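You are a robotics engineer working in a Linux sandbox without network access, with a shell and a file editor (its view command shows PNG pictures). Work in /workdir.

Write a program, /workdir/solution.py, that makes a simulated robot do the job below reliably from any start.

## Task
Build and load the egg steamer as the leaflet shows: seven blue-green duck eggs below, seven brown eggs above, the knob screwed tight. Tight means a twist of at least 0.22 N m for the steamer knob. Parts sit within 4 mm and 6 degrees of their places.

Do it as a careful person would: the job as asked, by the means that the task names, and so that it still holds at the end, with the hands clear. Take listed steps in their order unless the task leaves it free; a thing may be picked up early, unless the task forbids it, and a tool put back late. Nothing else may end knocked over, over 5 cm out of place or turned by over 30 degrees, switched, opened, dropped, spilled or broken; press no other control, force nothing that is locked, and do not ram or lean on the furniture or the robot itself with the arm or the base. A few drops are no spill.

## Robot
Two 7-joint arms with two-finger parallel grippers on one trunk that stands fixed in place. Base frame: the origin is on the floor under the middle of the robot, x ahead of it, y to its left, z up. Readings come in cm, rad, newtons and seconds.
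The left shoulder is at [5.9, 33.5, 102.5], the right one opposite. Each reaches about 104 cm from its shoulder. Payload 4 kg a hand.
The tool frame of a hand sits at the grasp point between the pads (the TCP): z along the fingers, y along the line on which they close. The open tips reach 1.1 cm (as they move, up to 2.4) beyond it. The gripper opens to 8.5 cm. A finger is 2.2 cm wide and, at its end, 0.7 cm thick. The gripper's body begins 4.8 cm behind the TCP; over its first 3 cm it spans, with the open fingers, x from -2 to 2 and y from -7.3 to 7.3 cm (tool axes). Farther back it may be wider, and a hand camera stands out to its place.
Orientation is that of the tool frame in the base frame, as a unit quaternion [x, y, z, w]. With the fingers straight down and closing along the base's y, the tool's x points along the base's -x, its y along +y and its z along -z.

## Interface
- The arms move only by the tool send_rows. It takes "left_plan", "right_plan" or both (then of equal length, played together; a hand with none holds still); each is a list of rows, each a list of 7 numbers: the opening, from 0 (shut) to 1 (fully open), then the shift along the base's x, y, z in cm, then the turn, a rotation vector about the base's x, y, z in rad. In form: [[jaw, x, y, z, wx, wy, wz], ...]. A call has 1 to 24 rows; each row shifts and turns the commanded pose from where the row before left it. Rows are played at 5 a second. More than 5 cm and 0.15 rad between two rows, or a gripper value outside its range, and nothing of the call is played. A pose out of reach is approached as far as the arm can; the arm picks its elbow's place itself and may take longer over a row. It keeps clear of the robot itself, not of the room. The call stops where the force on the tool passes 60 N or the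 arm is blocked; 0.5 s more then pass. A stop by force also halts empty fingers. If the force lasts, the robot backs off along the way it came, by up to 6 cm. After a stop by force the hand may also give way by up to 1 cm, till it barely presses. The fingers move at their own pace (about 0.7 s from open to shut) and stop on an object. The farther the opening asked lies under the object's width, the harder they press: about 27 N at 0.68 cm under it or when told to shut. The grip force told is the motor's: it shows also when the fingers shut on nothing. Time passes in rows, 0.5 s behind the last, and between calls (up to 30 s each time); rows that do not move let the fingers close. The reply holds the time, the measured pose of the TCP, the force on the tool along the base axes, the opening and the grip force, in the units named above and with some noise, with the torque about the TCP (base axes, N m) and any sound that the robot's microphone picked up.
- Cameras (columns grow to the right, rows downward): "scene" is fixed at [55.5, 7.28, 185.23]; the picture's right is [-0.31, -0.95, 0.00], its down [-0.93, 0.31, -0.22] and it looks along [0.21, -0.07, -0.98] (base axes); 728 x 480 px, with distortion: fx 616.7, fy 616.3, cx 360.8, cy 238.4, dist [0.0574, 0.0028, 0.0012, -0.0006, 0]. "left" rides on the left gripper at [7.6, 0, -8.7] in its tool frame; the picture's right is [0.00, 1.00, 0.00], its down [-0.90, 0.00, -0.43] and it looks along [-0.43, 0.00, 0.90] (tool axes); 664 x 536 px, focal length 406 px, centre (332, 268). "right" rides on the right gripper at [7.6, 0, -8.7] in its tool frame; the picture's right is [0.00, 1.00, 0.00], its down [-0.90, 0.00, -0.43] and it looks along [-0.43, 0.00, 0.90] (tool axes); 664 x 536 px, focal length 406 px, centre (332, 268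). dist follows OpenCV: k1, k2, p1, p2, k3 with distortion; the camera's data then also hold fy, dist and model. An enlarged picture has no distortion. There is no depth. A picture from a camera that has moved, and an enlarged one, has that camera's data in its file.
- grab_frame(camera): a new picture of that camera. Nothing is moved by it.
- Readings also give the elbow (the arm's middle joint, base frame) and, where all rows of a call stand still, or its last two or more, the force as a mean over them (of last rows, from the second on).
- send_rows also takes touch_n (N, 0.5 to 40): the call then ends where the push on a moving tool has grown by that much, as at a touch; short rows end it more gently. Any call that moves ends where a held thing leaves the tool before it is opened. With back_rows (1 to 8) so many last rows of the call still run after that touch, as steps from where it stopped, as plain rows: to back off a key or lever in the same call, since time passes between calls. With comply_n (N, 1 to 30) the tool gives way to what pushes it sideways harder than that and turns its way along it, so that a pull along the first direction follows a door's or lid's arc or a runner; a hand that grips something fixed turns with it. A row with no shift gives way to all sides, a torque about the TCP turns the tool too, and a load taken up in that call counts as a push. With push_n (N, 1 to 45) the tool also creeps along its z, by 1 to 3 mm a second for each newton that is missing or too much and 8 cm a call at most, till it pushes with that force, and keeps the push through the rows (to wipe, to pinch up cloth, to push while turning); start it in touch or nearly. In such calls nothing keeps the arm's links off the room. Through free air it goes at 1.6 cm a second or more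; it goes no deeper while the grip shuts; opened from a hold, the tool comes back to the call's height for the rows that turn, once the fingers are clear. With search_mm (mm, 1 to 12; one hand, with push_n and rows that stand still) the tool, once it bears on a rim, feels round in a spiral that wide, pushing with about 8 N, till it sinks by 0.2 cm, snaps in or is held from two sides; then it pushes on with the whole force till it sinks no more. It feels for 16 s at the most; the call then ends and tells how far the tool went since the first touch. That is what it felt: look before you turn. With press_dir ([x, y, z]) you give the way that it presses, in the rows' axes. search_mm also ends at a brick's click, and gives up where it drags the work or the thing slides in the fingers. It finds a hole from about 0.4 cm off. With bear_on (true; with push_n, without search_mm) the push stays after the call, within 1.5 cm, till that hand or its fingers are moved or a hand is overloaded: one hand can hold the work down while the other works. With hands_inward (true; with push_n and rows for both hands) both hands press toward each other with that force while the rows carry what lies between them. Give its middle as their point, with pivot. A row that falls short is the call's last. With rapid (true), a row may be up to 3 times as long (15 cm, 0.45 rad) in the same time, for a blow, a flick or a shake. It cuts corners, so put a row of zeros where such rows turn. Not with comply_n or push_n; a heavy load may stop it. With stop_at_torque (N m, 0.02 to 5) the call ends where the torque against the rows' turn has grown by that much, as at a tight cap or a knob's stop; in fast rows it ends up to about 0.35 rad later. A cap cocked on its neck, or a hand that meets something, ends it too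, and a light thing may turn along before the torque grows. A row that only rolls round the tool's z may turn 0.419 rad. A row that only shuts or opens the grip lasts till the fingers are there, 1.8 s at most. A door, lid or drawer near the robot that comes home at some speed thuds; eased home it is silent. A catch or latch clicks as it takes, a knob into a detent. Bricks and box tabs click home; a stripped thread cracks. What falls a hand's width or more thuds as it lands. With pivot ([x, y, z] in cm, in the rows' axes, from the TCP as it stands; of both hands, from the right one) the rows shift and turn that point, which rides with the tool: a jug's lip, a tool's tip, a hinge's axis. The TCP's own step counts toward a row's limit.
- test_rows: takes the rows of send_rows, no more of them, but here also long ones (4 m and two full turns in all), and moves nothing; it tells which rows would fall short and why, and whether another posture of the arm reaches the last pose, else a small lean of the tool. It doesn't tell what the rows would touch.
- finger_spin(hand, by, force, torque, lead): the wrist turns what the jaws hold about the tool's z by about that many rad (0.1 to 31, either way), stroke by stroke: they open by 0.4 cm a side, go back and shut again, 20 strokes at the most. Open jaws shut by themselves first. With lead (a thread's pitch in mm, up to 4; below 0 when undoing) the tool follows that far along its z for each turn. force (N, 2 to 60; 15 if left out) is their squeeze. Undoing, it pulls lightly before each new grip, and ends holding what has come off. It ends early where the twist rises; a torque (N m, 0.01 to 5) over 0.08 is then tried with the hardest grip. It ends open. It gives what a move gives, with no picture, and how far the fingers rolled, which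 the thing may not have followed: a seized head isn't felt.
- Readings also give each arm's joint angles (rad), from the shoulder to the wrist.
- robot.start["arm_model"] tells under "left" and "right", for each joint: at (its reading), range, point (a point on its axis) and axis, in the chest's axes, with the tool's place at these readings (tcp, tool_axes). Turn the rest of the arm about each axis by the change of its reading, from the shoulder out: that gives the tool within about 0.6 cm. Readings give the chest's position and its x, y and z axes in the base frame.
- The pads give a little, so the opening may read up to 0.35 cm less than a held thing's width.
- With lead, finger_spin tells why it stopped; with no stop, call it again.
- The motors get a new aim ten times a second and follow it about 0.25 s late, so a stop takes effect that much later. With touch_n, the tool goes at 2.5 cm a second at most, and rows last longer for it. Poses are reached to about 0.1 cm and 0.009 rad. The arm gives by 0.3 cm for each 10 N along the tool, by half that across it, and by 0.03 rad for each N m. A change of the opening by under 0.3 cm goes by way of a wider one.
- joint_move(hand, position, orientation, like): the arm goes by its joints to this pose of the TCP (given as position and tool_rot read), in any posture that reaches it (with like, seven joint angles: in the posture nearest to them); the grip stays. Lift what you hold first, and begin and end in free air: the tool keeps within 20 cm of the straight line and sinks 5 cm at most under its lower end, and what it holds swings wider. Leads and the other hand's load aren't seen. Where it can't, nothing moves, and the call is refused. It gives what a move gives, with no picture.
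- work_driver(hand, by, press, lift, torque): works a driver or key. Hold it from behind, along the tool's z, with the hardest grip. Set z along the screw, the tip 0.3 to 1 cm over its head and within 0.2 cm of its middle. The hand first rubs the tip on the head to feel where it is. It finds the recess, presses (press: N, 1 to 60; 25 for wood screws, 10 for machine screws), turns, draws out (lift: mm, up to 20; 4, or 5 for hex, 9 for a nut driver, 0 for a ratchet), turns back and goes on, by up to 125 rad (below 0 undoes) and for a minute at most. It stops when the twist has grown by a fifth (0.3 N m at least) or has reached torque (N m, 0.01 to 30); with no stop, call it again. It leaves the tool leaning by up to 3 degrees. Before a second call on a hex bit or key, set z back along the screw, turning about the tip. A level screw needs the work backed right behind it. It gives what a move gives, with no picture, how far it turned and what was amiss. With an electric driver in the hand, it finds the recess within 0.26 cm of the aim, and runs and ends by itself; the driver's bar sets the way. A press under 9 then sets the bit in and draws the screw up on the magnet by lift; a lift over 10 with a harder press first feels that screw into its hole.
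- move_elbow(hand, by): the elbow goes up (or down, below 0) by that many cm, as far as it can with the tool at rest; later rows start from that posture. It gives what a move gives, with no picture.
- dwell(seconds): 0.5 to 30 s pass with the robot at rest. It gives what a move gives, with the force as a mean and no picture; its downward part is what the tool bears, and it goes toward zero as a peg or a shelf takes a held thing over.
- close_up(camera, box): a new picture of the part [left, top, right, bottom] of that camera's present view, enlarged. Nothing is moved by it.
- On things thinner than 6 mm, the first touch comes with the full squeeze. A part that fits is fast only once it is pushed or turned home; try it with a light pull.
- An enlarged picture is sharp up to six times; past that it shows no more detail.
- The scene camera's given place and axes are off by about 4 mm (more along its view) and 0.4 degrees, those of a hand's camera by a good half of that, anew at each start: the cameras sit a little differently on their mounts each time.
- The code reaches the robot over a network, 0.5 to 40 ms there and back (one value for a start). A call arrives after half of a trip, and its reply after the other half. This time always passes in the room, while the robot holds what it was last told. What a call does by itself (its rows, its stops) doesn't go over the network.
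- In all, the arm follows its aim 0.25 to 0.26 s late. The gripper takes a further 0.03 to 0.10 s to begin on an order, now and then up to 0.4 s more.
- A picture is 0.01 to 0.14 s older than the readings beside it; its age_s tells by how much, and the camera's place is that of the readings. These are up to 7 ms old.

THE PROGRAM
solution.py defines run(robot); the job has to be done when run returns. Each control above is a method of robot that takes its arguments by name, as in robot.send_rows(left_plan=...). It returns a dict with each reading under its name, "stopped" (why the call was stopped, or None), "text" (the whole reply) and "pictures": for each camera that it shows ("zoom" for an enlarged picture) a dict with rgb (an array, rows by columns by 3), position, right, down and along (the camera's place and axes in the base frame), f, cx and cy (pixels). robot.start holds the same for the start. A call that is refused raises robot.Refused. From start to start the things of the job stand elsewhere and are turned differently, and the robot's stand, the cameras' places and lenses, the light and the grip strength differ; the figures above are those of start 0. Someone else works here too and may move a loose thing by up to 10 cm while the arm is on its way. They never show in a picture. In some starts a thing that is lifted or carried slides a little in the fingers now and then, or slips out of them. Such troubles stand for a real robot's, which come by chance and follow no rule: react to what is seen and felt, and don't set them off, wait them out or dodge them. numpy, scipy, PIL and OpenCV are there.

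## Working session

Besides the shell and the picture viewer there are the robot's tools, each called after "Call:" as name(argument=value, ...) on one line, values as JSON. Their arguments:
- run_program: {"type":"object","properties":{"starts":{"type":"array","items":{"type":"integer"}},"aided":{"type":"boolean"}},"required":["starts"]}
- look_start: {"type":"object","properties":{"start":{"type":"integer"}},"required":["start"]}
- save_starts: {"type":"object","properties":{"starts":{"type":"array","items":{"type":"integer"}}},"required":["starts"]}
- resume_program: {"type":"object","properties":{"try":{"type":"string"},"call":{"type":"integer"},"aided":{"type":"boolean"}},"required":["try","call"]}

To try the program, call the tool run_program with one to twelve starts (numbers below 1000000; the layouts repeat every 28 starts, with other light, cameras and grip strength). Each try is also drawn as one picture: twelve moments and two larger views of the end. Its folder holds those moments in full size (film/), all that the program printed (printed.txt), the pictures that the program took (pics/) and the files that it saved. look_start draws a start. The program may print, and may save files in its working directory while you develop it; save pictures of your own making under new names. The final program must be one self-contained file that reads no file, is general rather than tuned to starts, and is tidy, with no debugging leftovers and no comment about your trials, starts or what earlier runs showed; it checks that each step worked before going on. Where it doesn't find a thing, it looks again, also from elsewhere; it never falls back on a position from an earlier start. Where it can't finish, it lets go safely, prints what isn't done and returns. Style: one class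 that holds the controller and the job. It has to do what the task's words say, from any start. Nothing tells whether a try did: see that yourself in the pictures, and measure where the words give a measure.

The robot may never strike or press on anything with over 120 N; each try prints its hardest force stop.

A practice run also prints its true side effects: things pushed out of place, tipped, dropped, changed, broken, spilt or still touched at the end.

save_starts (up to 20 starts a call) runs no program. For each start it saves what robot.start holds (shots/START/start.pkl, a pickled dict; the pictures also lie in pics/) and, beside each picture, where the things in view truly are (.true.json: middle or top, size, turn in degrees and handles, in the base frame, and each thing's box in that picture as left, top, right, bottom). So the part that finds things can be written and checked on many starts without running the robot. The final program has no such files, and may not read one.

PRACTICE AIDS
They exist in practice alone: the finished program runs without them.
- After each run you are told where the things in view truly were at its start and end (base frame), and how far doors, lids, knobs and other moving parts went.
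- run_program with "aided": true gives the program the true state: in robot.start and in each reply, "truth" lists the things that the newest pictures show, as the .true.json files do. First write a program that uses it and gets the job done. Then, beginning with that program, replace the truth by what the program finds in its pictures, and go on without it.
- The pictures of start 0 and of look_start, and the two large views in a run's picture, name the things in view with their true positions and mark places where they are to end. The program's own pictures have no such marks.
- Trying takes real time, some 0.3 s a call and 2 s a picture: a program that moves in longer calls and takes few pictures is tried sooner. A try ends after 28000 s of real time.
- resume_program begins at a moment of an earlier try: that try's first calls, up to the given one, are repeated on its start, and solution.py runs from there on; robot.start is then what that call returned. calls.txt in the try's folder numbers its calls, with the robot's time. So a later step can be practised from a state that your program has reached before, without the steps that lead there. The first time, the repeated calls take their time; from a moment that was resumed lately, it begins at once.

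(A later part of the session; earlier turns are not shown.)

View /workdir/tmp/m1.png

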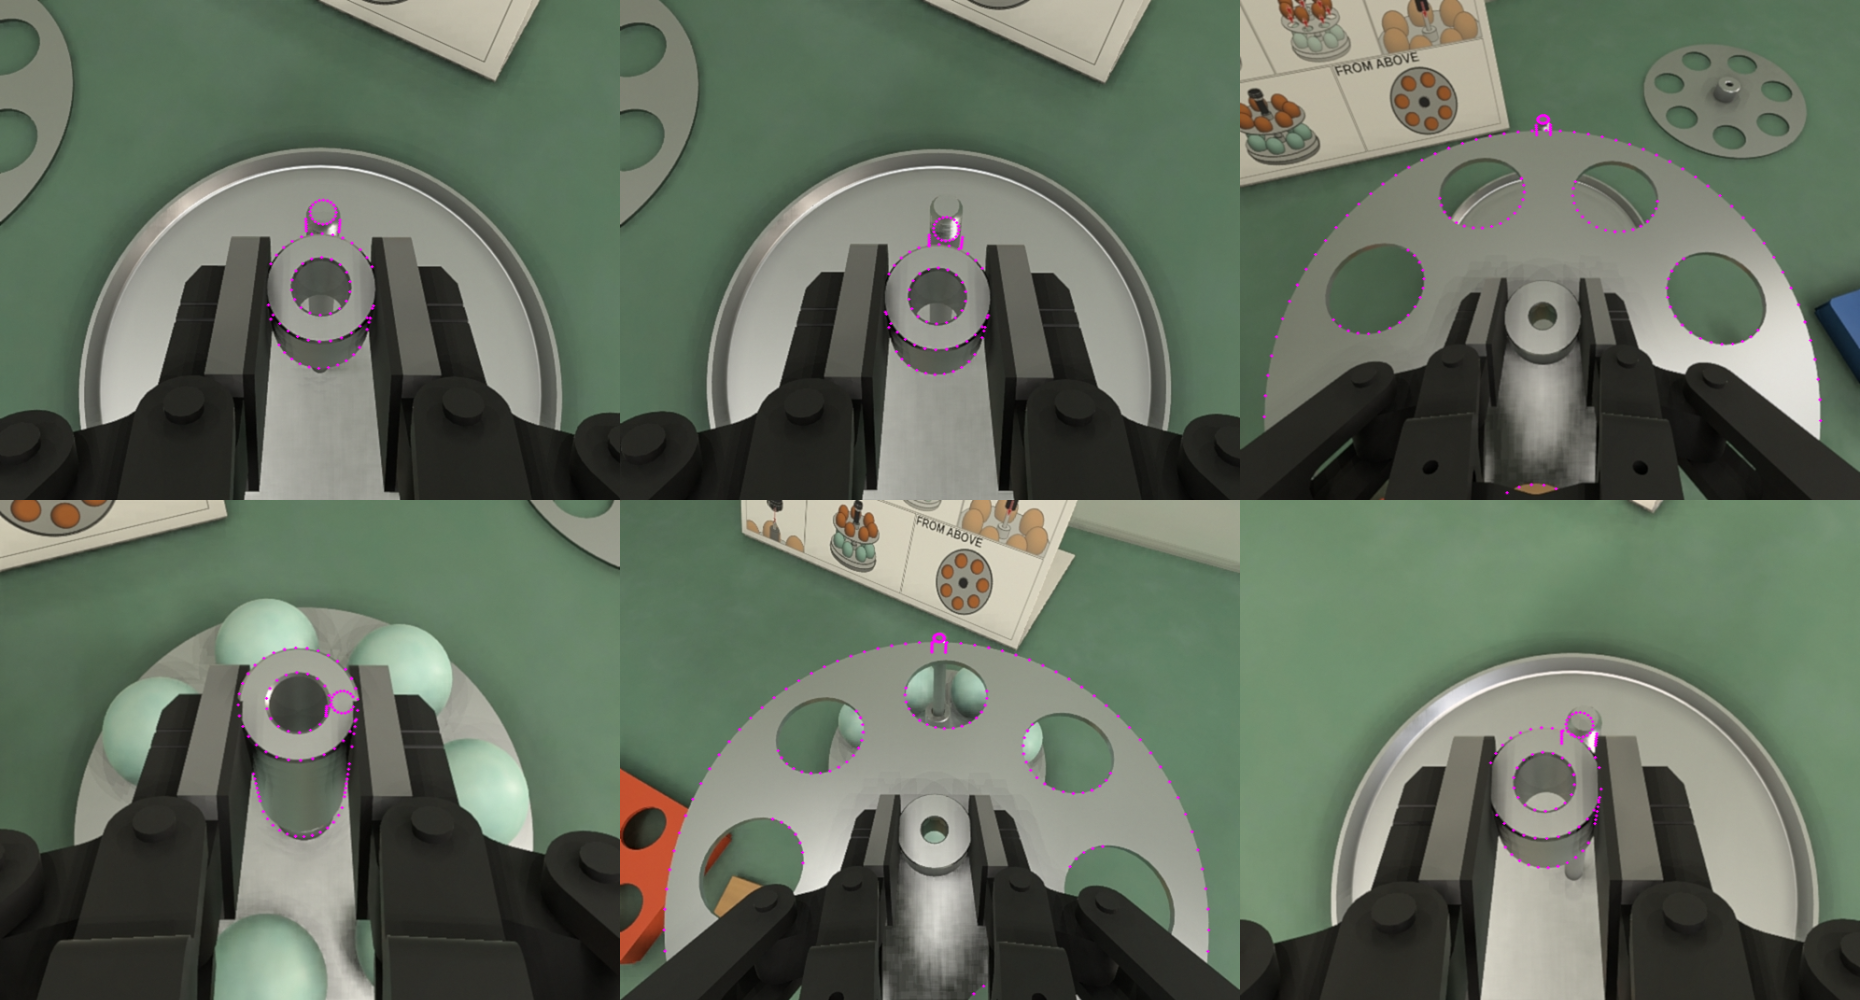

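```bash
cd /workdir && ls && wc -l src/*.py && cat src/a_geometry.py src/b_vision.py
```

```text
e1.py
e2.py
e3.py
e4.py
e5.py
ed.py
lib.py
lib0.py
meas.py
mech.py
mk
mont.py
off.py
pics
py
runs
shots
solution.py
src
start0
t1.py
tmp
vis0.py
vis1.py
  327 src/a_geometry.py
  238 src/b_vision.py
  134 src/c_survey.py
  137 src/d_motion.py
  173 src/e_looking.py
  276 src/f_job.py
   71 src/z_dev.py
 1356 total
"""Builds and loads the egg steamer with two arms.

Lengths are in cm and angles in degrees, unless a name says otherwise. A pose is a pair
(position, rotation matrix). A thing has a middle and a frame whose z is its axis.
"""
from itertools import product
from types import SimpleNamespace

import cv2
import numpy as np
from scipy.spatial.transform import Rotation

STEPS = ('short spacer', 'plate', *['duck egg'] * 7, 'long spacer', 'plate', *['hen egg'] * 7,
         'sleeve', 'knob')
SIDES = {'left': 1, 'right': -1}
UP = np.array([0., 0., 1.])
UPRIGHT = np.eye(3)

# Radius and height of the round things; half length, half width and height of the flat ones.
ROUND = {'foot': (10.25, 1.4), 'rod': (.39, 18.3), 'plate': (9.75, 2.),
         'short spacer': (.94, 2.2), 'long spacer': (.94, 5.5), 'sleeve': (1.08, 4.45),
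         'knob': (1.77, 2.3), 'duck egg': (2.34, 6.), 'hen egg': (2.17, 5.6),
         'unknown': (2., 6.3)}
FLAT = {'red tray': (12.6, 6., 2.4), 'blue tray': (12.6, 6., 2.4), 'board': (10.5, 2.5, .8)}
METAL_PARTS = ('short spacer', 'long spacer')
SMALL_PARTS = METAL_PARTS + ('sleeve', 'knob')
TABLE_HEIGHT = 74.
FOOT_FLOOR = .8
PLATE_THICKNESS, HUB_RADIUS, HOLE_RADIUS, HOLE_CIRCLE, HOLE_ANGLE = .3, 1.29, 1.86, 6.75, 360 / 7
THREAD_PITCH = .125
# Height of an egg's middle over the table when it is in its tray, and over a plate that bears it.
EGG_IN_TRAY = {'duck egg': 3.83, 'hen egg': 3.45}
EGG_IN_PLATE = {'duck egg': 1.44, 'hen egg': 1.03}
EGG_WAIST = .35

# Colours as log(green / red) and log(green / blue): the table's, and the others' less the table's.
TABLE_COLOUR = (.2, .2)
COLOURS = {'table': (0, 0), 'grey': (-.2, -.12), 'duck egg': (-.07, -.1), 'brown': (-.58, .32),
           'red tray': (-.88, .07), 'blue tray': (.03, -.52)}
SPECK_HEIGHT = TABLE_HEIGHT + 2
MAP_STEP = .25
MAP = np.stack(np.meshgrid(np.arange(42, 116, MAP_STEP), np.arange(-68, 68, MAP_STEP),
                           indexing='ij'), -1)

# How freely a fit may shift a thing along x, y, z (cm) and turn it about them (rad).
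RESTING = np.array([1, 1, .005, .001, .001, .2])
ROCKING = np.array([1, 1, .03, .04, .04, .2])
IN_HAND = np.array([.15, .15, .25, .03, .03, .03])
MOUNTING = np.array([.4, .4, .4, .008, .008, .008])

WRIST_BACK, UPPER_ARM, FOREARM = 31., 42.1, 31.4
EASY_JOINTS = [0, .25, 0, 1.75, 0, 1, 0]
PARKED = {hand: np.array([38., 43 * side, 98]) for hand, side in SIDES.items()}
OPEN = 8.5
HOVER = 6.


# For each kind: the angles between the fingers and its axis that suit it, the best first; how
# far the pads may reach past its axis; and how far under its width the jaws are told to shut.
GRIPS = {'short spacer': ((52, 60, 68), (1.2, .8), .8), 'long spacer': ((52, 60, 42, 68), (1.2, .8), .8),
         'sleeve': ((52, 60, 42, 68, 30), (1.2, .8), .8), 'plate': ((52,), (1.4,), .8),
         'knob': ((45, 55, 32), (1.7, 1.2), 1.), 'duck egg': ((35,), (1.5, 1.25, 1.), .5),
         'hen egg': ((35,), (1.6, 1.25), .5)}


# ---------------------------------------------------------------- geometry

def unit(v):
    return v / np.maximum(np.linalg.norm(v, axis=-1, keepdims=True), 1e-9)


def turn(vector):
    return Rotation.from_rotvec(vector).as_matrix()


def turn_between(start, end):
    return Rotation.from_matrix(end @ start.T).as_rotvec()


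def spin(angle):
    return turn(np.radians(angle) * UP)


def heading(angle):
    return np.array([np.cos(np.radians(angle)), np.sin(np.radians(angle)), 0.])


def bearing(v):
    return np.degrees(np.arctan2(v[1], v[0]))


def wrap(angle, period=360.):
    return (angle + period / 2) % period - period / 2


def apart(a, b):
    """Level distance between two points."""
    return np.hypot(a[0] - b[0], a[1] - b[1])


def tool_frame(azimuth, tilt, roll=0.):
    """Fingers leaning by tilt from straight down towards azimuth, with the camera on top."""
    return Rotation.from_euler('ZYX', [azimuth, -tilt, 180 + roll], degrees=True).as_matrix()


def tool_angles(rotation):
    return Rotation.from_matrix(rotation * [1, -1, -1]).as_euler('ZYX', degrees=True) * [1, -1, 1]


def backed(pose, distance):
    return pose[0] - distance * pose[1][:, 2], pose[1]


def raised(pose, height):
    return pose[0] + height * UP, pose[1]


def swung(pose, pivot, angle):
    return pivot + spin(angle) @ (pose[0] - pivot), spin(angle) @ pose[1]


def arch(start, end, lift, pull):
    """Poses from start to end on a way that bulges up by lift and towards the robot by pull."""
    first, last = tool_angles(start[1]), tool_angles(end[1])
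    return [(start[0] + share * (end[0] - start[0]) + bulge * np.array([-pull, 0, lift]),
             tool_frame(*(first + share * (last - first))))
            for phase in np.linspace(0, np.pi, 25)[1:]
            for share, bulge in [((1 - np.cos(phase)) / 2, np.sin(phase))]]


def paced(path, step):
    """Poses along a path, at most step apart and closer together at both of its ends."""
    legs = [(b[0] - a[0], turn_between(a[1], b[1])) for a, b in zip(path, path[1:])]
    marks = np.cumsum([0] + [max(np.linalg.norm(shift) / step, 1e-6,
                                 np.linalg.norm(rotation) / min(.14, .07 * step))
                             for shift, rotation in legs])
    pace = np.zeros(0)
    while pace.sum() < marks[-1]:
        k = np.arange(len(pace) + 1)
        pace = np.minimum(np.minimum(.5 + k / 2, .15 * 2. ** k[::-1]), 1)
    poses = []
    for place in np.interp(np.cumsum(pace) / pace.sum(), marks / marks[-1], range(len(path))):
        k = min(int(place), len(legs) - 1)
        poses.append((path[k][0] + (place - k) * legs[k][0],
                      turn((place - k) * legs[k][1]) @ path[k][1]))
    return poses


def strain(shoulder, pose):
    """Near 0 for a pose that is easy for the arm, 1 and more for one at its limits."""
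    arm = backed(pose, WRIST_BACK)[0] - shoulder
    length = np.linalg.norm(arm)
    cosine = (FOREARM ** 2 + length ** 2 - UPPER_ARM ** 2) / (2 * FOREARM * length)
    forearm = turn(np.arccos(np.clip(cosine, -1, 1)) * unit(np.cross(UP, arm))) @ unit(arm)
    bend = np.degrees(np.arccos(np.clip(forearm @ pose[1][:, 2], -1, 1)))
    twist = tool_angles(pose[1])[0] - bearing(arm)
    return max(((length - 50) / 22.5) ** 6, (bend / 108) ** 4, (twist / 150) ** 2)


# ---------------------------------------------------------------- things

def make_thing(kind, middle, frame=UPRIGHT):
    size = ROUND.get(kind) or FLAT[kind]
    return SimpleNamespace(kind=kind, middle=np.array(middle, float), frame=frame,
                           radius=size[0], height=size[-1], eggs={}, score=0.)


def changed(original, **changes):
    return SimpleNamespace(**{**vars(original), **changes})


def moved(thing, x):
    return changed(thing, middle=thing.middle + x[:3], frame=turn(x[3:]) @ thing.frame)


def along(thing, height):
    """The point of a thing's axis at that height over its middle."""
    return thing.middle + height * thing.frame[:, 2]


def bottom(thing):
    return along(thing, -thing.height / 2)[2]


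def top(thing):
    return along(thing, thing.height / 2)[2]


def flipped(thing):
    return changed(thing, frame=thing.frame * [1, -1, -1])


def is_lying(thing):
    return abs(thing.frame[2, 2]) < .7


def hole(plate, index):
    return (along(plate, PLATE_THICKNESS - plate.height / 2)
            + HOLE_CIRCLE * plate.frame @ heading(index * HOLE_ANGLE))


def egg_in(plate, index, kind):
    middle = hole(plate, index) + EGG_IN_PLATE[kind] * plate.frame[:, 2]
    return make_thing(kind, middle, plate.frame)


def eggs_of(plate):
    return [egg_in(plate, index, kind) for index, kind in plate.eggs.items()]


def solids(thing):
    """A thing as cylinders and boxes: (middle, half sizes, rounding of the edges)."""
    half = thing.height / 2
    if thing.kind == 'plate':
        return [(along(thing, PLATE_THICKNESS / 2 - half), (thing.radius, PLATE_THICKNESS / 2), 0),
                (thing.middle, (HUB_RADIUS, half), 0)]
    if thing.kind == 'foot':
        rim = [(thing.middle + 9.9 * heading(a), (.5, half), 0) for a in range(90, 271, 15)]
        return [(along(thing, FOOT_FLOOR / 2 - half), (thing.radius, FOOT_FLOOR / 2), 0), *rim]
    if thing.kind in FLAT:
        pegs = [(along(thing, .95) + x * thing.frame[:, 0], (.35, .55), 0)
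                for x in (-7.5, -2.5, 2.5, 7.5) if thing.kind == 'board']
        return [(thing.middle, (*FLAT[thing.kind][:2], half), 0), *pegs]
    return [(thing.middle, (thing.radius, half), thing.radius if thing.kind in EGG_IN_TRAY else 0)]


def gaps(balls, thing):
    """Distance of each ball (x, y, z, radius) from a thing."""
    result = np.inf
    for middle, sizes, rounding in solids(thing):
        local = np.abs((balls[..., :3] - middle) @ thing.frame)
        if len(sizes) == 2:
            local = np.stack([np.hypot(local[..., 0], local[..., 1]), local[..., 2]], -1)
        beyond = local - sizes + rounding
        result = np.minimum(result, np.linalg.norm(np.maximum(beyond, 0), axis=-1)
                            + np.minimum(beyond.max(-1), 0) - rounding)
    return result - balls[..., 3]


def chain(start, end, radius, count):
    return np.c_[np.linspace(start, end, count), np.full(count, radius)]


def balls_of(thing):
    """Balls (x, y, z, radius) that roughly fill a thing."""
    if thing.radius > 9:
        radius = thing.height / 2 if thing.kind in FLAT else .7
        spots = np.array([[x, y, radius - thing.height / 2]
                          for x, y in product(np.arange(-12, 12.1, 1.2), repeat=2)])
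        balls = np.c_[thing.middle + spots @ thing.frame.T, np.full(len(spots), radius)]
        if thing.kind in FLAT:
            return balls[(np.abs(spots) < np.array(FLAT[thing.kind]) - [.5, .5, 0]).all(1)]
        return balls[np.hypot(*spots.T[:2]) < thing.radius - .4]
    span = max(thing.height / 2 - thing.radius, 0)
    return chain(along(thing, -span), along(thing, span), thing.radius,
                 2 + int(2 * span / thing.radius))


def finger_tip(width):
    return np.sqrt(5.7 ** 2 - (width / 2 - .5) ** 2) - 3.3


def hand_balls(width):
    """Balls that cover the gripper, its camera and the wrist, in the tool frame."""
    y, z = width / 2, finger_tip(width)
    links = [((y + .35, z - .35), (y + .35, z - 3.4), .38, 6, (-.75, 0, .75)),
             ((y + .9, z - 1.05), (y + .9, z - 3.75), .42, 5, (-.35, .35)),
             ((1.3, -7.9), (y + .8, z - 4.3), .7, 6, (-1.3, 0, 1.3)),
             ((y + 1.7, z - 4.6), (y + 2.6, z - 5.1), .8, 2, (-.7, .7)),
             ((y + 2.6, z - 5.1), (6.3, -7.8), .9, 4, (-.6, .6)),
             ((5.2, -8.4), (4, -8.6), 1.2, 2, (0,)),
             ((0, -6.9), (2, -8.6), 2.2, 2, (0,)),
             ((.5, -9.8), (.5, -11.3), 1.9, 2, (-3.9,)),
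             ((0, -15.5), (2.5, -15.5), 2.4, 2, (6,))]
    return np.vstack([chain((x, side * a[0], a[1]), (x, side * b[0], b[1]), radius, count)
                      for a, b, radius, count, xs in links for x in xs for side in (1, -1)]
                     + [chain((0, 0, -17), (0, 0, -WRIST_BACK), 5, 5),
                        [[0, 0, -13.5, 4.3], [8.2, 0, -10, 2.1], [5.5, 0, -12, .9]]])


def at_poses(balls, poses):
    """Balls given in the tool frame, at each of the poses."""
    return np.vstack([np.c_[p + balls[:, :3] @ r.T, balls[:, 3]] for p, r in poses])


def grip_width(thing):
    return 2 * (HUB_RADIUS if thing.kind == 'plate' else thing.radius)


def gripped(thing, tilt, depth):
    """The thing in the tool frame, held with its axis at tilt to the fingers.

    The pads' leading corners reach past its axis by depth, and their lower corners stay
    above whatever it will come to rest on.
    """
    sine, cosine = np.sin(np.radians(tilt)), np.cos(np.radians(tilt))
    axis, forward = np.array([sine, 0, -cosine]), np.array([cosine, 0, sine])
    slant = np.clip(depth * (cosine / max(sine, .01) - sine / cosine) / 2, -1, .9)
    if thing.kind in EGG_IN_TRAY:
        level = thing.height / 2 + EGG_WAIST
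        slant = min(slant, EGG_WAIST + EGG_IN_PLATE[thing.kind] - .25 - 2.2 * sine)
    else:
        floor = PLATE_THICKNESS if thing.kind == 'plate' else 0
        level = max(thing.height - 1.2, floor + .25 + 2.2 * sine + slant)
    pinch = [1.1, 0, finger_tip(grip_width(thing))] - depth * forward + slant * axis
    return changed(thing, middle=pinch - (level - thing.height / 2) * axis,
                   frame=np.c_[forward, np.cross(axis, forward), axis])


def holding_pose(hold, middle, forward, axis=UP):
    """The tool's pose that brings a held thing to middle and axis, leaning towards forward."""
    own_axis = hold.frame[:, 2]
    own_forward = unit(np.cross(own_axis, [0, 1, 0]))
    forward = unit(forward - (forward @ axis) * axis)
    rotation = (np.c_[forward, np.cross(axis, forward), axis]
                @ np.c_[own_forward, np.cross(own_axis, own_forward), own_axis].T)
    return middle - rotation @ hold.middle, rotation


def in_room(hold, pose):
    return changed(hold, middle=pose[0] + pose[1] @ hold.middle, frame=pose[1] @ hold.frame)


def in_tool(thing, pose):
    return changed(thing, middle=(thing.middle - pose[0]) @ pose[1], frame=pose[1].T @ thing.frame)


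# ---------------------------------------------------------------- outlines
# An outline is an array of points, each with its tangent and a flag for being in sight.

def circle(middle, axis, radius, eye, count, facing=(-2, 2)):
    """facing bounds the cosine between a visible point's radius and the way to the eye."""
    near = unit(eye - middle - ((eye - middle) @ axis) * axis + [1e-6, 2e-6, 0])
    angle = np.linspace(0, 2 * np.pi, count, endpoint=False)[:, None]
    spoke = np.cos(angle) * near + np.sin(angle) * np.cross(axis, near)
    seen = (facing[0] < np.cos(angle)) & (np.cos(angle) < facing[1])
    return np.hstack([middle + radius * spoke, np.cross(axis, spoke), seen])


def flanks(thing, radius, low, high, eye, count, seen=True):
    axis = thing.frame[:, 2]
    across = eye - thing.middle - ((eye - thing.middle) @ axis) * axis
    near, cosine = unit(across), min(radius / (np.linalg.norm(across) + 1e-9), 1)
    side = np.sqrt(1 - cosine ** 2) * np.cross(axis, near)
    spine = np.linspace(along(thing, low), along(thing, high), count + 2)[1:-1]
    points = np.vstack([spine + radius * (cosine * near + sign * side) for sign in (1, -1)])
    return np.c_[points, np.tile([*axis, seen and cosine < .8], (2 * count, 1))]


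def drum(thing, radius, low, high, eye, top_radius=None, bore=None):
    """Outline of a cylinder, with the mouth of its bore."""
    axis = thing.frame[:, 2]
    across = np.linalg.norm(np.cross(eye - thing.middle, axis))
    slope = unit(eye - thing.middle) @ axis
    parts = [flanks(thing, radius, low, high, eye, 2 + int(2.5 * (high - low)))]
    for height, sign, rim in ((high, 1, top_radius or radius), (low, -1, radius)):
        middle = along(thing, height)
        faces = sign * unit(eye - middle) @ axis > .12
        parts.append(circle(middle, axis, rim, eye, 32, (-2 if faces else rim / across + .15, 2)))
        if bore:
            parts.append(circle(middle, axis, bore, eye, 18, (-2 if sign * slope > .3 else 2, 2)))
    return np.vstack(parts)


def egg_outline(egg, eye):
    axis = egg.frame[:, 2]
    level = -np.cos(np.linspace(0, np.pi, 41))
    radii = .99 * egg.radius * np.sqrt(1 - level ** 2) * (1 + .13 * level)
    heights = level * egg.height / 2
    slopes = np.arctan2(-np.gradient(radii), np.gradient(heights))
    ring = circle(egg.middle, unit(egg.middle - eye), 1, egg.middle + [.1, 1, 0], 48)
    normals = ring[:, :3] - egg.middle
    for _ in range(3):
        slope = np.arcsin(np.clip(normals @ axis, -1, 1))
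        points = (egg.middle + np.outer(np.interp(slope, slopes, heights), axis)
                  + np.interp(slope, slopes, radii)[:, None]
                  * unit(normals - np.outer(normals @ axis, axis)))
        rays = unit(points - eye)
        normals = unit(normals - (normals * rays).sum(1, keepdims=True) * rays)
    above_seat = (points - egg.middle)[:, 2] > (-egg.height if is_lying(egg) else -1)
    return np.c_[points, np.cross(normals, rays), above_seat]


def outline(thing, eye):
    axis, half = thing.frame[:, 2], thing.height / 2
    if thing.kind in EGG_IN_TRAY:
        return egg_outline(thing, eye)
    if thing.kind in FLAT:
        corners = np.array([[1, 1, 0], [-1, 1, 0], [-1, -1, 0], [1, -1, 0]]) * FLAT[thing.kind]
        corners = along(thing, half) + corners @ thing.frame.T
        return np.vstack([np.c_[np.linspace(a, b, 18)[1:-1], np.tile([*unit(b - a), 1], (16, 1))]
                          for a, b in zip(corners, np.roll(corners, 1, 0))])
    if thing.kind == 'foot':
        return circle(along(thing, half), axis, thing.radius, eye, 90)
    if thing.kind == 'rod':
        return np.vstack([circle(along(thing, half), axis, .29, eye, 20),
                          flanks(thing, thing.radius, half - 1.3, half - .25, eye, 6)])
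    if thing.kind == 'plate':
        across = np.linalg.norm(np.cross(eye - thing.middle, axis))
        rim = circle(along(thing, PLATE_THICKNESS - half), axis, thing.radius, eye, 90,
                     (-2, .25 + thing.radius / across))
        return np.vstack([rim] + [egg_outline(egg, eye)[::2] for egg in eggs_of(thing)]
                         + [circle(hole(thing, k), axis, HOLE_RADIUS, eye, 30, (-.3, 2))
                            for k in range(7) if k not in thing.eggs])
    if thing.kind == 'knob':
        from_side = unit(eye - thing.middle) @ axis < .3
        return np.vstack([drum(thing, thing.radius, .5 - half, half - .28, eye, top_radius=1.68),
                          flanks(thing, 1., -half, .5 - half, eye, 3, from_side)])
    return drum(thing, thing.radius - .02, -half, half, eye, bore=.49)


# ---------------------------------------------------------------- pictures

def make_view(picture, blockers=np.zeros((0, 4))):
    axes = np.c_[picture['right'], picture['down'], picture['along']]
    rgb = picture['rgb'].astype('f4')
    return SimpleNamespace(
        rgb=rgb, shade=cv2.GaussianBlur(np.log(rgb + 25), (0, 0), .8), fields={},
        eye=np.array(picture['position'], float), axes=Rotation.from_matrix(axes).as_matrix(),
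        focus=picture['f'], centre=np.array([picture['cx'], picture['cy']]) - .5,
        size=np.array(rgb.shape[1::-1]), blockers=blockers)


def carried(view, pose):
    """A view given in the tool frame, with the tool at that pose."""
    return changed(view, eye=pose[0] + pose[1] @ view.eye, axes=pose[1] @ view.axes,
                   blockers=at_poses(view.blockers, [pose]))


def remounted(view, x):
    return changed(view, eye=view.eye + view.axes @ x[:3], axes=view.axes @ turn(x[3:]))


def project(view, points):
    local = (points - view.eye) @ view.axes
    return view.centre + view.focus * local[..., :2] / np.maximum(local[..., 2:], .5)


def at_height(view, points, height):
    """Where the lines of sight through the points pass that height."""
    return view.eye + (points - view.eye) * (height - view.eye[2]) / (points - view.eye)[..., 2:]


def laid(thing, view):
    """The thing lying on the table, on the line of sight through its middle."""
    return changed(thing, middle=at_height(view, thing.middle, TABLE_HEIGHT + thing.radius),
                   frame=turn([0, np.pi / 2, 0]))


def pixels_per_cm(view, point):
    return view.focus / max((point - view.eye) @ view.axes[:, 2], 1)


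def hidden(eye, points, balls):
    """Which of the points have one of the balls between them and the eye."""
    middles = balls[:, :3] - eye
    distances = np.linalg.norm(middles, axis=1)
    ahead = unit(points - eye) @ middles.T
    return ((distances ** 2 - ahead ** 2 < (balls[:, 3] + .08) ** 2) & (ahead > 0)
            & (ahead < np.linalg.norm(points - eye, axis=1)[:, None])
            & (distances > balls[:, 3] + 1)).any(1)


def in_sight(view, points):
    pixels = project(view, points)
    framed = ((pixels > 3) & (pixels < view.size - 4)).all(1)
    return framed & ~hidden(view.eye, points, view.blockers)


def sample(image, pixels):
    pixels = pixels.astype('f4')
    return cv2.remap(image, pixels[..., 0], pixels[..., 1], cv2.INTER_LINEAR,
                     borderMode=cv2.BORDER_REPLICATE)


def traced(view, thing):
    """A thing's outline in a view: its points, their pixels, tangents there and visibility."""
    line = outline(thing, view.eye)
    points = line[:, :3]
    pixels = project(view, points)
    tangents = unit(project(view, points + .01 * line[:, 3:6]) - pixels)
    return points, pixels, tangents, (line[:, 6] > 0) & in_sight(view, points)


def edge_field(view, blur):
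    """Per pixel, twice the direction of the edge as a complex number of length up to 1."""
    blur = round(max(blur, .8), 1)
    if blur not in view.fields:
        smooth = cv2.GaussianBlur(view.shade, (0, 0), blur)
        slope = np.gradient(smooth, axis=1) + 1j * np.gradient(smooth, axis=0)
        weak = .04 / np.hypot(blur, .8)
        field = (slope ** 2).sum(2) / ((np.abs(slope) ** 2).sum(2) + weak ** 2)
        view.fields[blur] = np.pad(field[1:-1, 1:-1], 1)
    return view.fields[blur]


def agreement(view, thing, blur, shifts=np.zeros((1, 3))):
    """How well the picture's edges follow the outline, from -1 to 1, for each shift of it."""
    points, _, tangents, seen = traced(view, thing)
    if seen.sum() < 8:
        return np.zeros(len(shifts))
    field = edge_field(view, blur * pixels_per_cm(view, thing.middle))
    pixels = np.rint(np.clip(project(view, points[seen] + shifts[:, None]), 0, view.size - 1))
    found = field[pixels[..., 1].astype(int), pixels[..., 0].astype(int)]
    return -(found * (tangents[seen, 0] - 1j * tangents[seen, 1]) ** 2).real.mean(1)


def nearest_edges(view, thing, reach):
    """For each point of an outline: the edge beside it, its normal per cm, and a weight."""
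    _, pixels, tangents, seen = traced(view, thing)
    normals = tangents[:, ::-1] * [1, -1]
    scale = pixels_per_cm(view, thing.middle)
    reach = max(reach * scale, 1.5)
    steps = np.arange(-np.ceil(reach) - 2, np.ceil(reach) + 2.1, .5)
    across = pixels[:, None] + steps[:, None] * normals[:, None]
    profile = sum(sample(view.shade, across + k * tangents[:, None]) for k in (-1.5, 0, 1.5)) / 3
    slope = np.linalg.norm(profile[:, 2:] - profile[:, :-2], axis=2)
    before, here, after, steps = slope[:, :-2], slope[:, 1:-1], slope[:, 2:], steps[2:-2]
    merit = np.sqrt(here) * (here >= np.maximum(before, after)) * np.exp(-(steps / reach) ** 2 / 2)
    best = np.arange(len(merit)), merit.argmax(1)
    before, here, after = before[best], here[best], after[best]
    offset = steps[best[1]] + np.clip(
        (before - after) / np.minimum(before - 2 * here + after, -1e-9), -1, 1) / 4
    weights = seen * here ** 2 / (here ** 2 + .02 ** 2) * min(scale / 20, 1) ** 2
    return pixels + offset[:, None] * normals, normals / scale, weights


def fit(scene, freedom, reaches):
    """The parameters x for which the outlines of scene(x), pairs of view and thing, fit best."""
    x = np.zeros(len(freedom))
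    for reach in reaches:
        edges, normals, weights = map(np.concatenate, zip(
            *(nearest_edges(view, thing, reach) for view, thing in scene(x))))

        def misfit(trial):
            pixels = np.vstack([project(view, outline(thing, view.eye)[:, :3])
                                for view, thing in scene(trial)])
            return ((pixels - edges) * normals).sum(1)

        error = misfit(x)
        slopes = np.array([misfit(x + 1e-4 * e) - error for e in np.eye(len(x))]).T / 1e-4
        step = np.zeros(len(x))
        for _ in range(6):
            trust = weights / (1 + ((error + slopes @ step) / (reach / 3)) ** 2) / .08 ** 2
            step = -np.linalg.solve((slopes.T * trust) @ slopes + np.diag(freedom ** -2.),
                                    slopes.T @ (trust * error) + x / freedom ** 2)
        x += step
    return x


def locate(thing, view, span, spins=(0,), freedom=RESTING):
    """The thing where its outline fits the view best within span, with the fit's score."""
    step = max(span / 10, .07)
    grid = np.array([[x, y, 0] for x, y in product(np.arange(-span, span + .01, step), repeat=2)])
    turned = [changed(thing, frame=spin(angle) @ thing.frame) for angle in spins]
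    scores = (np.array([agreement(view, trial, .8 * step, grid) for trial in turned])
              - .03 * np.linalg.norm(grid, axis=1) / span)
    which, where = np.unravel_index(scores.argmax(), scores.shape)
    rough = changed(turned[which], middle=thing.middle + grid[where])
    found = moved(rough, fit(lambda x: [(view, moved(rough, x))], freedom,
                             [max(2.5 * step, .25), max(1.2 * step, .15), .1]))
    found.score = agreement(view, found, .035)[0]
    return found
```

```bash
cd /workdir && cat src/c_survey.py src/d_motion.py
```

```text
# ---------------------------------------------------------------- searching a whole picture

def tints(view, points):
    """Colour (see COLOURS) and log brightness at each point of a grid or list of points."""
    image = cv2.GaussianBlur(np.log(view.rgb + 6), (0, 0), .7)
    red, green, blue = np.moveaxis(sample(image, np.atleast_3d(project(view, points).T).T), -1, 0)
    return np.stack([green - red, green - blue, green], -1)


def map_at(height):
    return np.dstack([MAP, np.full(MAP.shape[:2], height)])


def colour_masks(view, height):
    """For each of COLOURS, the cells of MAP that show it if taken to lie at that height."""
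    points = map_at(height)
    seen = np.array([in_sight(view, row[::2]) for row in points[::2]]).repeat(2, 0).repeat(2, 1)
    tint, table = tints(view, points), np.r_[TABLE_COLOUR, 0]
    for tolerance in (.2, .1):
        table = np.median(tint[seen & (np.hypot(*(tint - table).T[:2]).T < tolerance)], 0)
    tint -= table
    nearest = np.linalg.norm(tint[..., None, :2] - list(COLOURS.values()), axis=-1).argmin(-1)
    masks = {name: seen & (nearest == k) for k, name in enumerate(COLOURS)}
    masks['table'] &= tint[..., 2] > -.55
    masks['duck egg'] &= tint[..., 2] > .05
    masks['grey'] &= (tint[..., 2] > .05) | (tint[..., 2] < -.4)
    return masks


def depth_in(mask):
    """How far each cell of a mask over MAP lies from the mask's edge."""
    return MAP_STEP * cv2.distanceTransform(mask.astype('u1'), cv2.DIST_L2, 5)


def patches(mask):
    """The connected patches of a mask over MAP as lists of points, the largest first."""
    count, labels = cv2.connectedComponents(mask.astype('u1'))
    return sorted((MAP[labels == k] for k in range(1, count)), key=len, reverse=True)


def covered(points):
    """The cells of MAP inside the convex hull of the points."""
    cells = np.rint((points[:, :2] - MAP[0, 0]) / MAP_STEP).astype('i4')[:, ::-1]
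    return cv2.fillConvexPoly(np.zeros(MAP.shape[:2], 'u1'), cv2.convexHull(cells.copy()), 1) > 0


def peaks(values, points, least, spacing):
    """The points of the highest values, no two of them nearer than spacing."""
    values, points, found = values.flatten(), points.reshape(-1, 3), []
    while values.max() > least and len(found) < 20:
        found.append(points[values.argmax()])
        values[np.linalg.norm(points - found[-1], axis=1) < spacing] = least
    return found


def find_discs(view, disc):
    """All places where a foot or a plate like this one shows, the best first."""
    middle = at_height(view, view.eye + view.axes[:, 2], disc.middle[2])
    rim = changed(disc, kind='foot', middle=middle)
    if disc.kind == 'plate':
        rim.height = 2 * PLATE_THICKNESS - disc.height
    grid = map_at(middle[2])[::3, ::3]
    bare = changed(view, blockers=view.blockers[:0])
    scores = np.array([agreement(bare, rim, .5, row - middle) for row in grid])
    spins = range(-24, 25, 6) if disc.kind == 'plate' else (0,)
    found = [locate(changed(disc, middle=point), view, 1.5, spins)
             for point in peaks(scores, grid, .35, 6)[:6]]
    return sorted((thing for thing in found if thing.score > .6), key=lambda thing: -thing.score)


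def find_flat(view, kind, mask):
    """The tray or board that the largest patch of the mask belongs to, as a list of one or none."""
    for patch in patches(mask)[:1]:
        middle, sides, angle = cv2.minAreaRect(patch.astype('f4'))
        if max(sides) > FLAT[kind][0]:
            rough = make_thing(kind, (*middle, TABLE_HEIGHT + FLAT[kind][2] / 2),
                               spin(angle + 90 * (sides[1] > sides[0])))
            return [locate(rough, view, 2, (0, -3, 3))]
    return []


def find_eggs(view, kind, mask, trays):
    """The eggs that show in the mask: standing in a tray, or else lying on the table."""
    eggs = []
    for point in peaks(depth_in(mask), map_at(TABLE_HEIGHT + EGG_IN_TRAY[kind]), 1.1, 3.5):
        egg = make_thing(kind, point)
        if any(gaps(np.r_[point, 0], tray) < 2.5 for tray in trays):
            eggs.append(locate(egg, view, 1))
        else:
            eggs.append(locate(laid(egg, view), view, 1.5, range(0, 360, 30)))
    return [egg for egg in eggs if egg.score > .72]


def find_specks(view, masks, known):
    """The points where something small, grey or black shows that isn't among the known things."""
    free = depth_in(~covered(MAP[depth_in(masks['table']) > 2])) < 1.6
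    for patch in patches(masks['grey'] & free):
        if len(patch) * MAP_STEP ** 2 > 330:
            free &= ~covered(patch)
    for thing in known:
        if thing.kind != 'board':
            shadow = covered(at_height(view, outline(thing, view.eye)[:, :3], SPECK_HEIGHT))
            free &= depth_in(~shadow) > .3
    share = cv2.GaussianBlur((masks['grey'] & free).astype('f4'), (0, 0), .6 / MAP_STEP)
    return peaks(share, map_at(SPECK_HEIGHT), .17, 1.9)


def blackness(view, thing):
    """The share of a small part's middle that shows dark and without colour."""
    points = np.vstack([outline(thing, view.eye)[:, :3], thing.middle])
    points = (points + thing.middle) / 2
    tint = tints(view, points[in_sight(view, points)])[:, 0]
    ground = np.median(np.log(view.rgb[..., 1] + 6))
    return np.mean((tint[:, 2] < ground - .3) & (np.abs(tint[:, 0]) < .15))


def readings_of(view, point, boards):
    """What a speck near a point may be: each kind of small part, standing or lying."""
    found = []
    for kind, floor in product(SMALL_PARTS, [0] + [board.height for board in boards]):
        radius, height = ROUND[kind]
        guesses = [(make_thing(kind, (*point[:2], TABLE_HEIGHT + floor + height / 2)), (0,))]
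        if kind != 'knob':
            guesses.append((make_thing(kind, (*point[:2], TABLE_HEIGHT + floor + radius),
                                       turn([0, np.pi / 2, 0])), range(0, 180, 10)))
        for guess, spins in guesses:
            part = locate(guess, view, 2.4, spins)
            beside = min([gaps(np.r_[part.middle[:2], board.middle[2], 0], board)
                          for board in boards], default=9)
            if (beside < .3) if floor else (beside > .5):
                found.append(part)
    return found


class EggSteamer:
    """Controls both arms and does the job. A step that fails raises RuntimeError."""

    def __init__(self, robot):
        self.robot = robot
        self.state = dict(robot.start)
        self.aim = {hand: self.pose(hand) for hand in SIDES}
        self.jaw = dict.fromkeys(SIDES, OPEN)
        self.shoulder = {hand: np.add(robot.start['chest position'],
                                      robot.start['arm_model'][hand]['point'][1]) for hand in SIDES}
        self.cameras = {name: make_view(picture)
                        for name, picture in robot.start['pictures'].items()}
        for hand, (position, rotation) in self.aim.items():
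            self.cameras[hand] = carried(self.cameras[hand], (-position @ rotation, rotation.T))
        self.mounts = {name: np.zeros(6) for name in self.cameras}
        self.to_do = list(STEPS)
        self.stack, self.loose = [], []
        self.table = None
        self.hand, self.held, self.source = 'left', None, None

    # ------------------------------------------------------------ moving

    def call(self, control, **arguments):
        self.state.update(getattr(self.robot, control)(**arguments))

    def pose(self, hand):
        return (np.array(self.state[hand + '_position']),
                Rotation.from_quat(self.state[hand + '_tool_rot']).as_matrix())

    def plan(self, poses):
        """The rows that take the working hand through the poses, as a control's argument."""
        legs = zip([self.aim[self.hand], *poses], poses)
        return {self.hand + '_plan': [
            np.r_[self.jaw[self.hand] / OPEN, b[0] - a[0], turn_between(a[1], b[1])].tolist()
            for a, b in legs]}

    def move(self, *path, step=4., **guard):
        """Moves the working hand along a path; tells whether a guard stopped it on the way."""
        poses = paced([self.aim[self.hand], *path], step)
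        for first in range(0, len(poses), 24):
            part = poses[first:first + 24]
            self.call('send_rows', **self.plan(part), **guard)
            reached = self.pose(self.hand)
            astray = (np.linalg.norm(reached[0] - part[-1][0]) > 1
                      or np.linalg.norm(turn_between(reached[1], part[-1][1])) > .1)
            self.aim[self.hand] = reached if self.state['stopped'] or astray else part[-1]
            self.check_hold()
            if self.state['stopped'] and guard:
                return True
            if self.state['stopped'] or astray:
                raise RuntimeError(f'the {self.hand} hand did not get where it was sent')
        return False

    def grip(self, width):
        self.jaw[self.hand] = np.clip(width, 0, OPEN)
        self.call('send_rows', **self.plan([self.aim[self.hand]]))

    def check_hold(self):
        if self.held and abs(self.state[self.hand + '_gripper_width'] + .1
                             - grip_width(self.held)) > .3:
            raise RuntimeError(f'the {self.held.kind} is not properly in the fingers')

    def things(self):
        return self.loose + self.stack + [egg for part in self.stack for egg in eggs_of(part)]

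    def clearance(self, poses, balls, without=None):
        """For each pose and each ball that rides on the tool, the gap to the nearest thing."""
        balls = at_poses(balls, poses)
        gap = balls[:, 2] - balls[:, 3] - TABLE_HEIGHT
        for thing in self.things():
            if thing is not without:
                gap = np.minimum(gap, gaps(balls, thing))
        return gap.reshape(len(poses), -1)

    def rating(self, hand, poses, jaw, without=None):
        """The cost of working through these poses; infinite if they are too tight or too far."""
        effort = max(strain(self.shoulder[hand], pose) for pose in poses)
        if effort > 1:
            return np.inf
        gap = self.clearance(poses, hand_balls(jaw), without)
        crowding = np.exp(-gap.min(0).clip(0) / .3).sum() + 4 * np.exp(-gap.min() / .15)
        return effort + crowding if gap.min() > .05 else np.inf

    def routes(self, goal):
        """Clear ways for the working hand to a pose, the best first."""
        start, balls, rated = self.aim[self.hand], hand_balls(self.jaw[self.hand]), []
        if self.held:
            balls = np.vstack([balls, balls_of(self.held)])
        least = min(self.clearance([start, goal], balls).min() - .1, .8)
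        for lift, pull in product((0, 3, 6, 10, 15, 21), (0, 7, 14)):
            path = arch(start, goal, lift, pull)
            gap = self.clearance(path, balls).min(1)
            effort = max(strain(self.shoulder[self.hand], pose) for pose in path)
            if gap.min() > least:
                tight = np.sum(np.maximum(2.5 - gap, 0) ** 2)
                rated.append((tight + 8 * max(effort - .6, 0) + (lift + pull) / 5, path))
        return [path for _, path in sorted(rated, key=lambda pair: pair[0])]

    def travel(self, goal):
        """Brings the working hand to a pose past all things; tells whether there was a way."""
        for path in self.routes(goal)[:3]:
            if 'short' not in self.robot.test_rows(**self.plan(path[1::2]))['text']:
                self.move(*path)
                position, rotation = self.pose(self.hand)
                self.aim[self.hand] = ((position + goal[0]) / 2,
                                       turn(turn_between(goal[1], rotation) / 2) @ goal[1])
                return True
        return False

    def is_parked(self, hand):
        return np.linalg.norm(self.pose(hand)[0] - PARKED[hand]) < 1

    def park(self, hand):
        """Takes an empty hand out of the way, into an easy posture."""
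        self.hand, goal = hand, (PARKED[hand], tool_frame(0, 0))
        if not self.is_parked(hand) and abs(tool_angles(self.aim[hand][1])[0]) < 170:
            if not self.travel(goal):
                self.move(raised(self.aim[hand], max(100 - self.aim[hand][0][2], 0)))
        twisted = np.abs(np.subtract(self.state[hand + '_joint angles'], EASY_JOINTS)).max() > 1
        if twisted or not self.is_parked(hand):
            self.call('joint_move', hand=hand, position=goal[0].tolist(), like=EASY_JOINTS,
                      orientation=Rotation.from_matrix(goal[1]).as_quat().tolist())
            self.aim[hand] = self.pose(hand)

    def go_to_best(self, options):
        """Travels to the cheapest option that can be reached, and returns that."""
        options = [option for option in options if option.cost < np.inf]
        for option in sorted(options, key=lambda option: option.cost)[:8]:
            for hand in SIDES:
                if hand != option.hand and not self.is_parked(hand):
                    self.park(hand)
            self.hand = option.hand
            self.jaw[self.hand] = getattr(option, 'jaw', self.jaw[self.hand])
            if self.travel(option.pose):
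                return option
        raise RuntimeError('no pose for this step can be reached')
```

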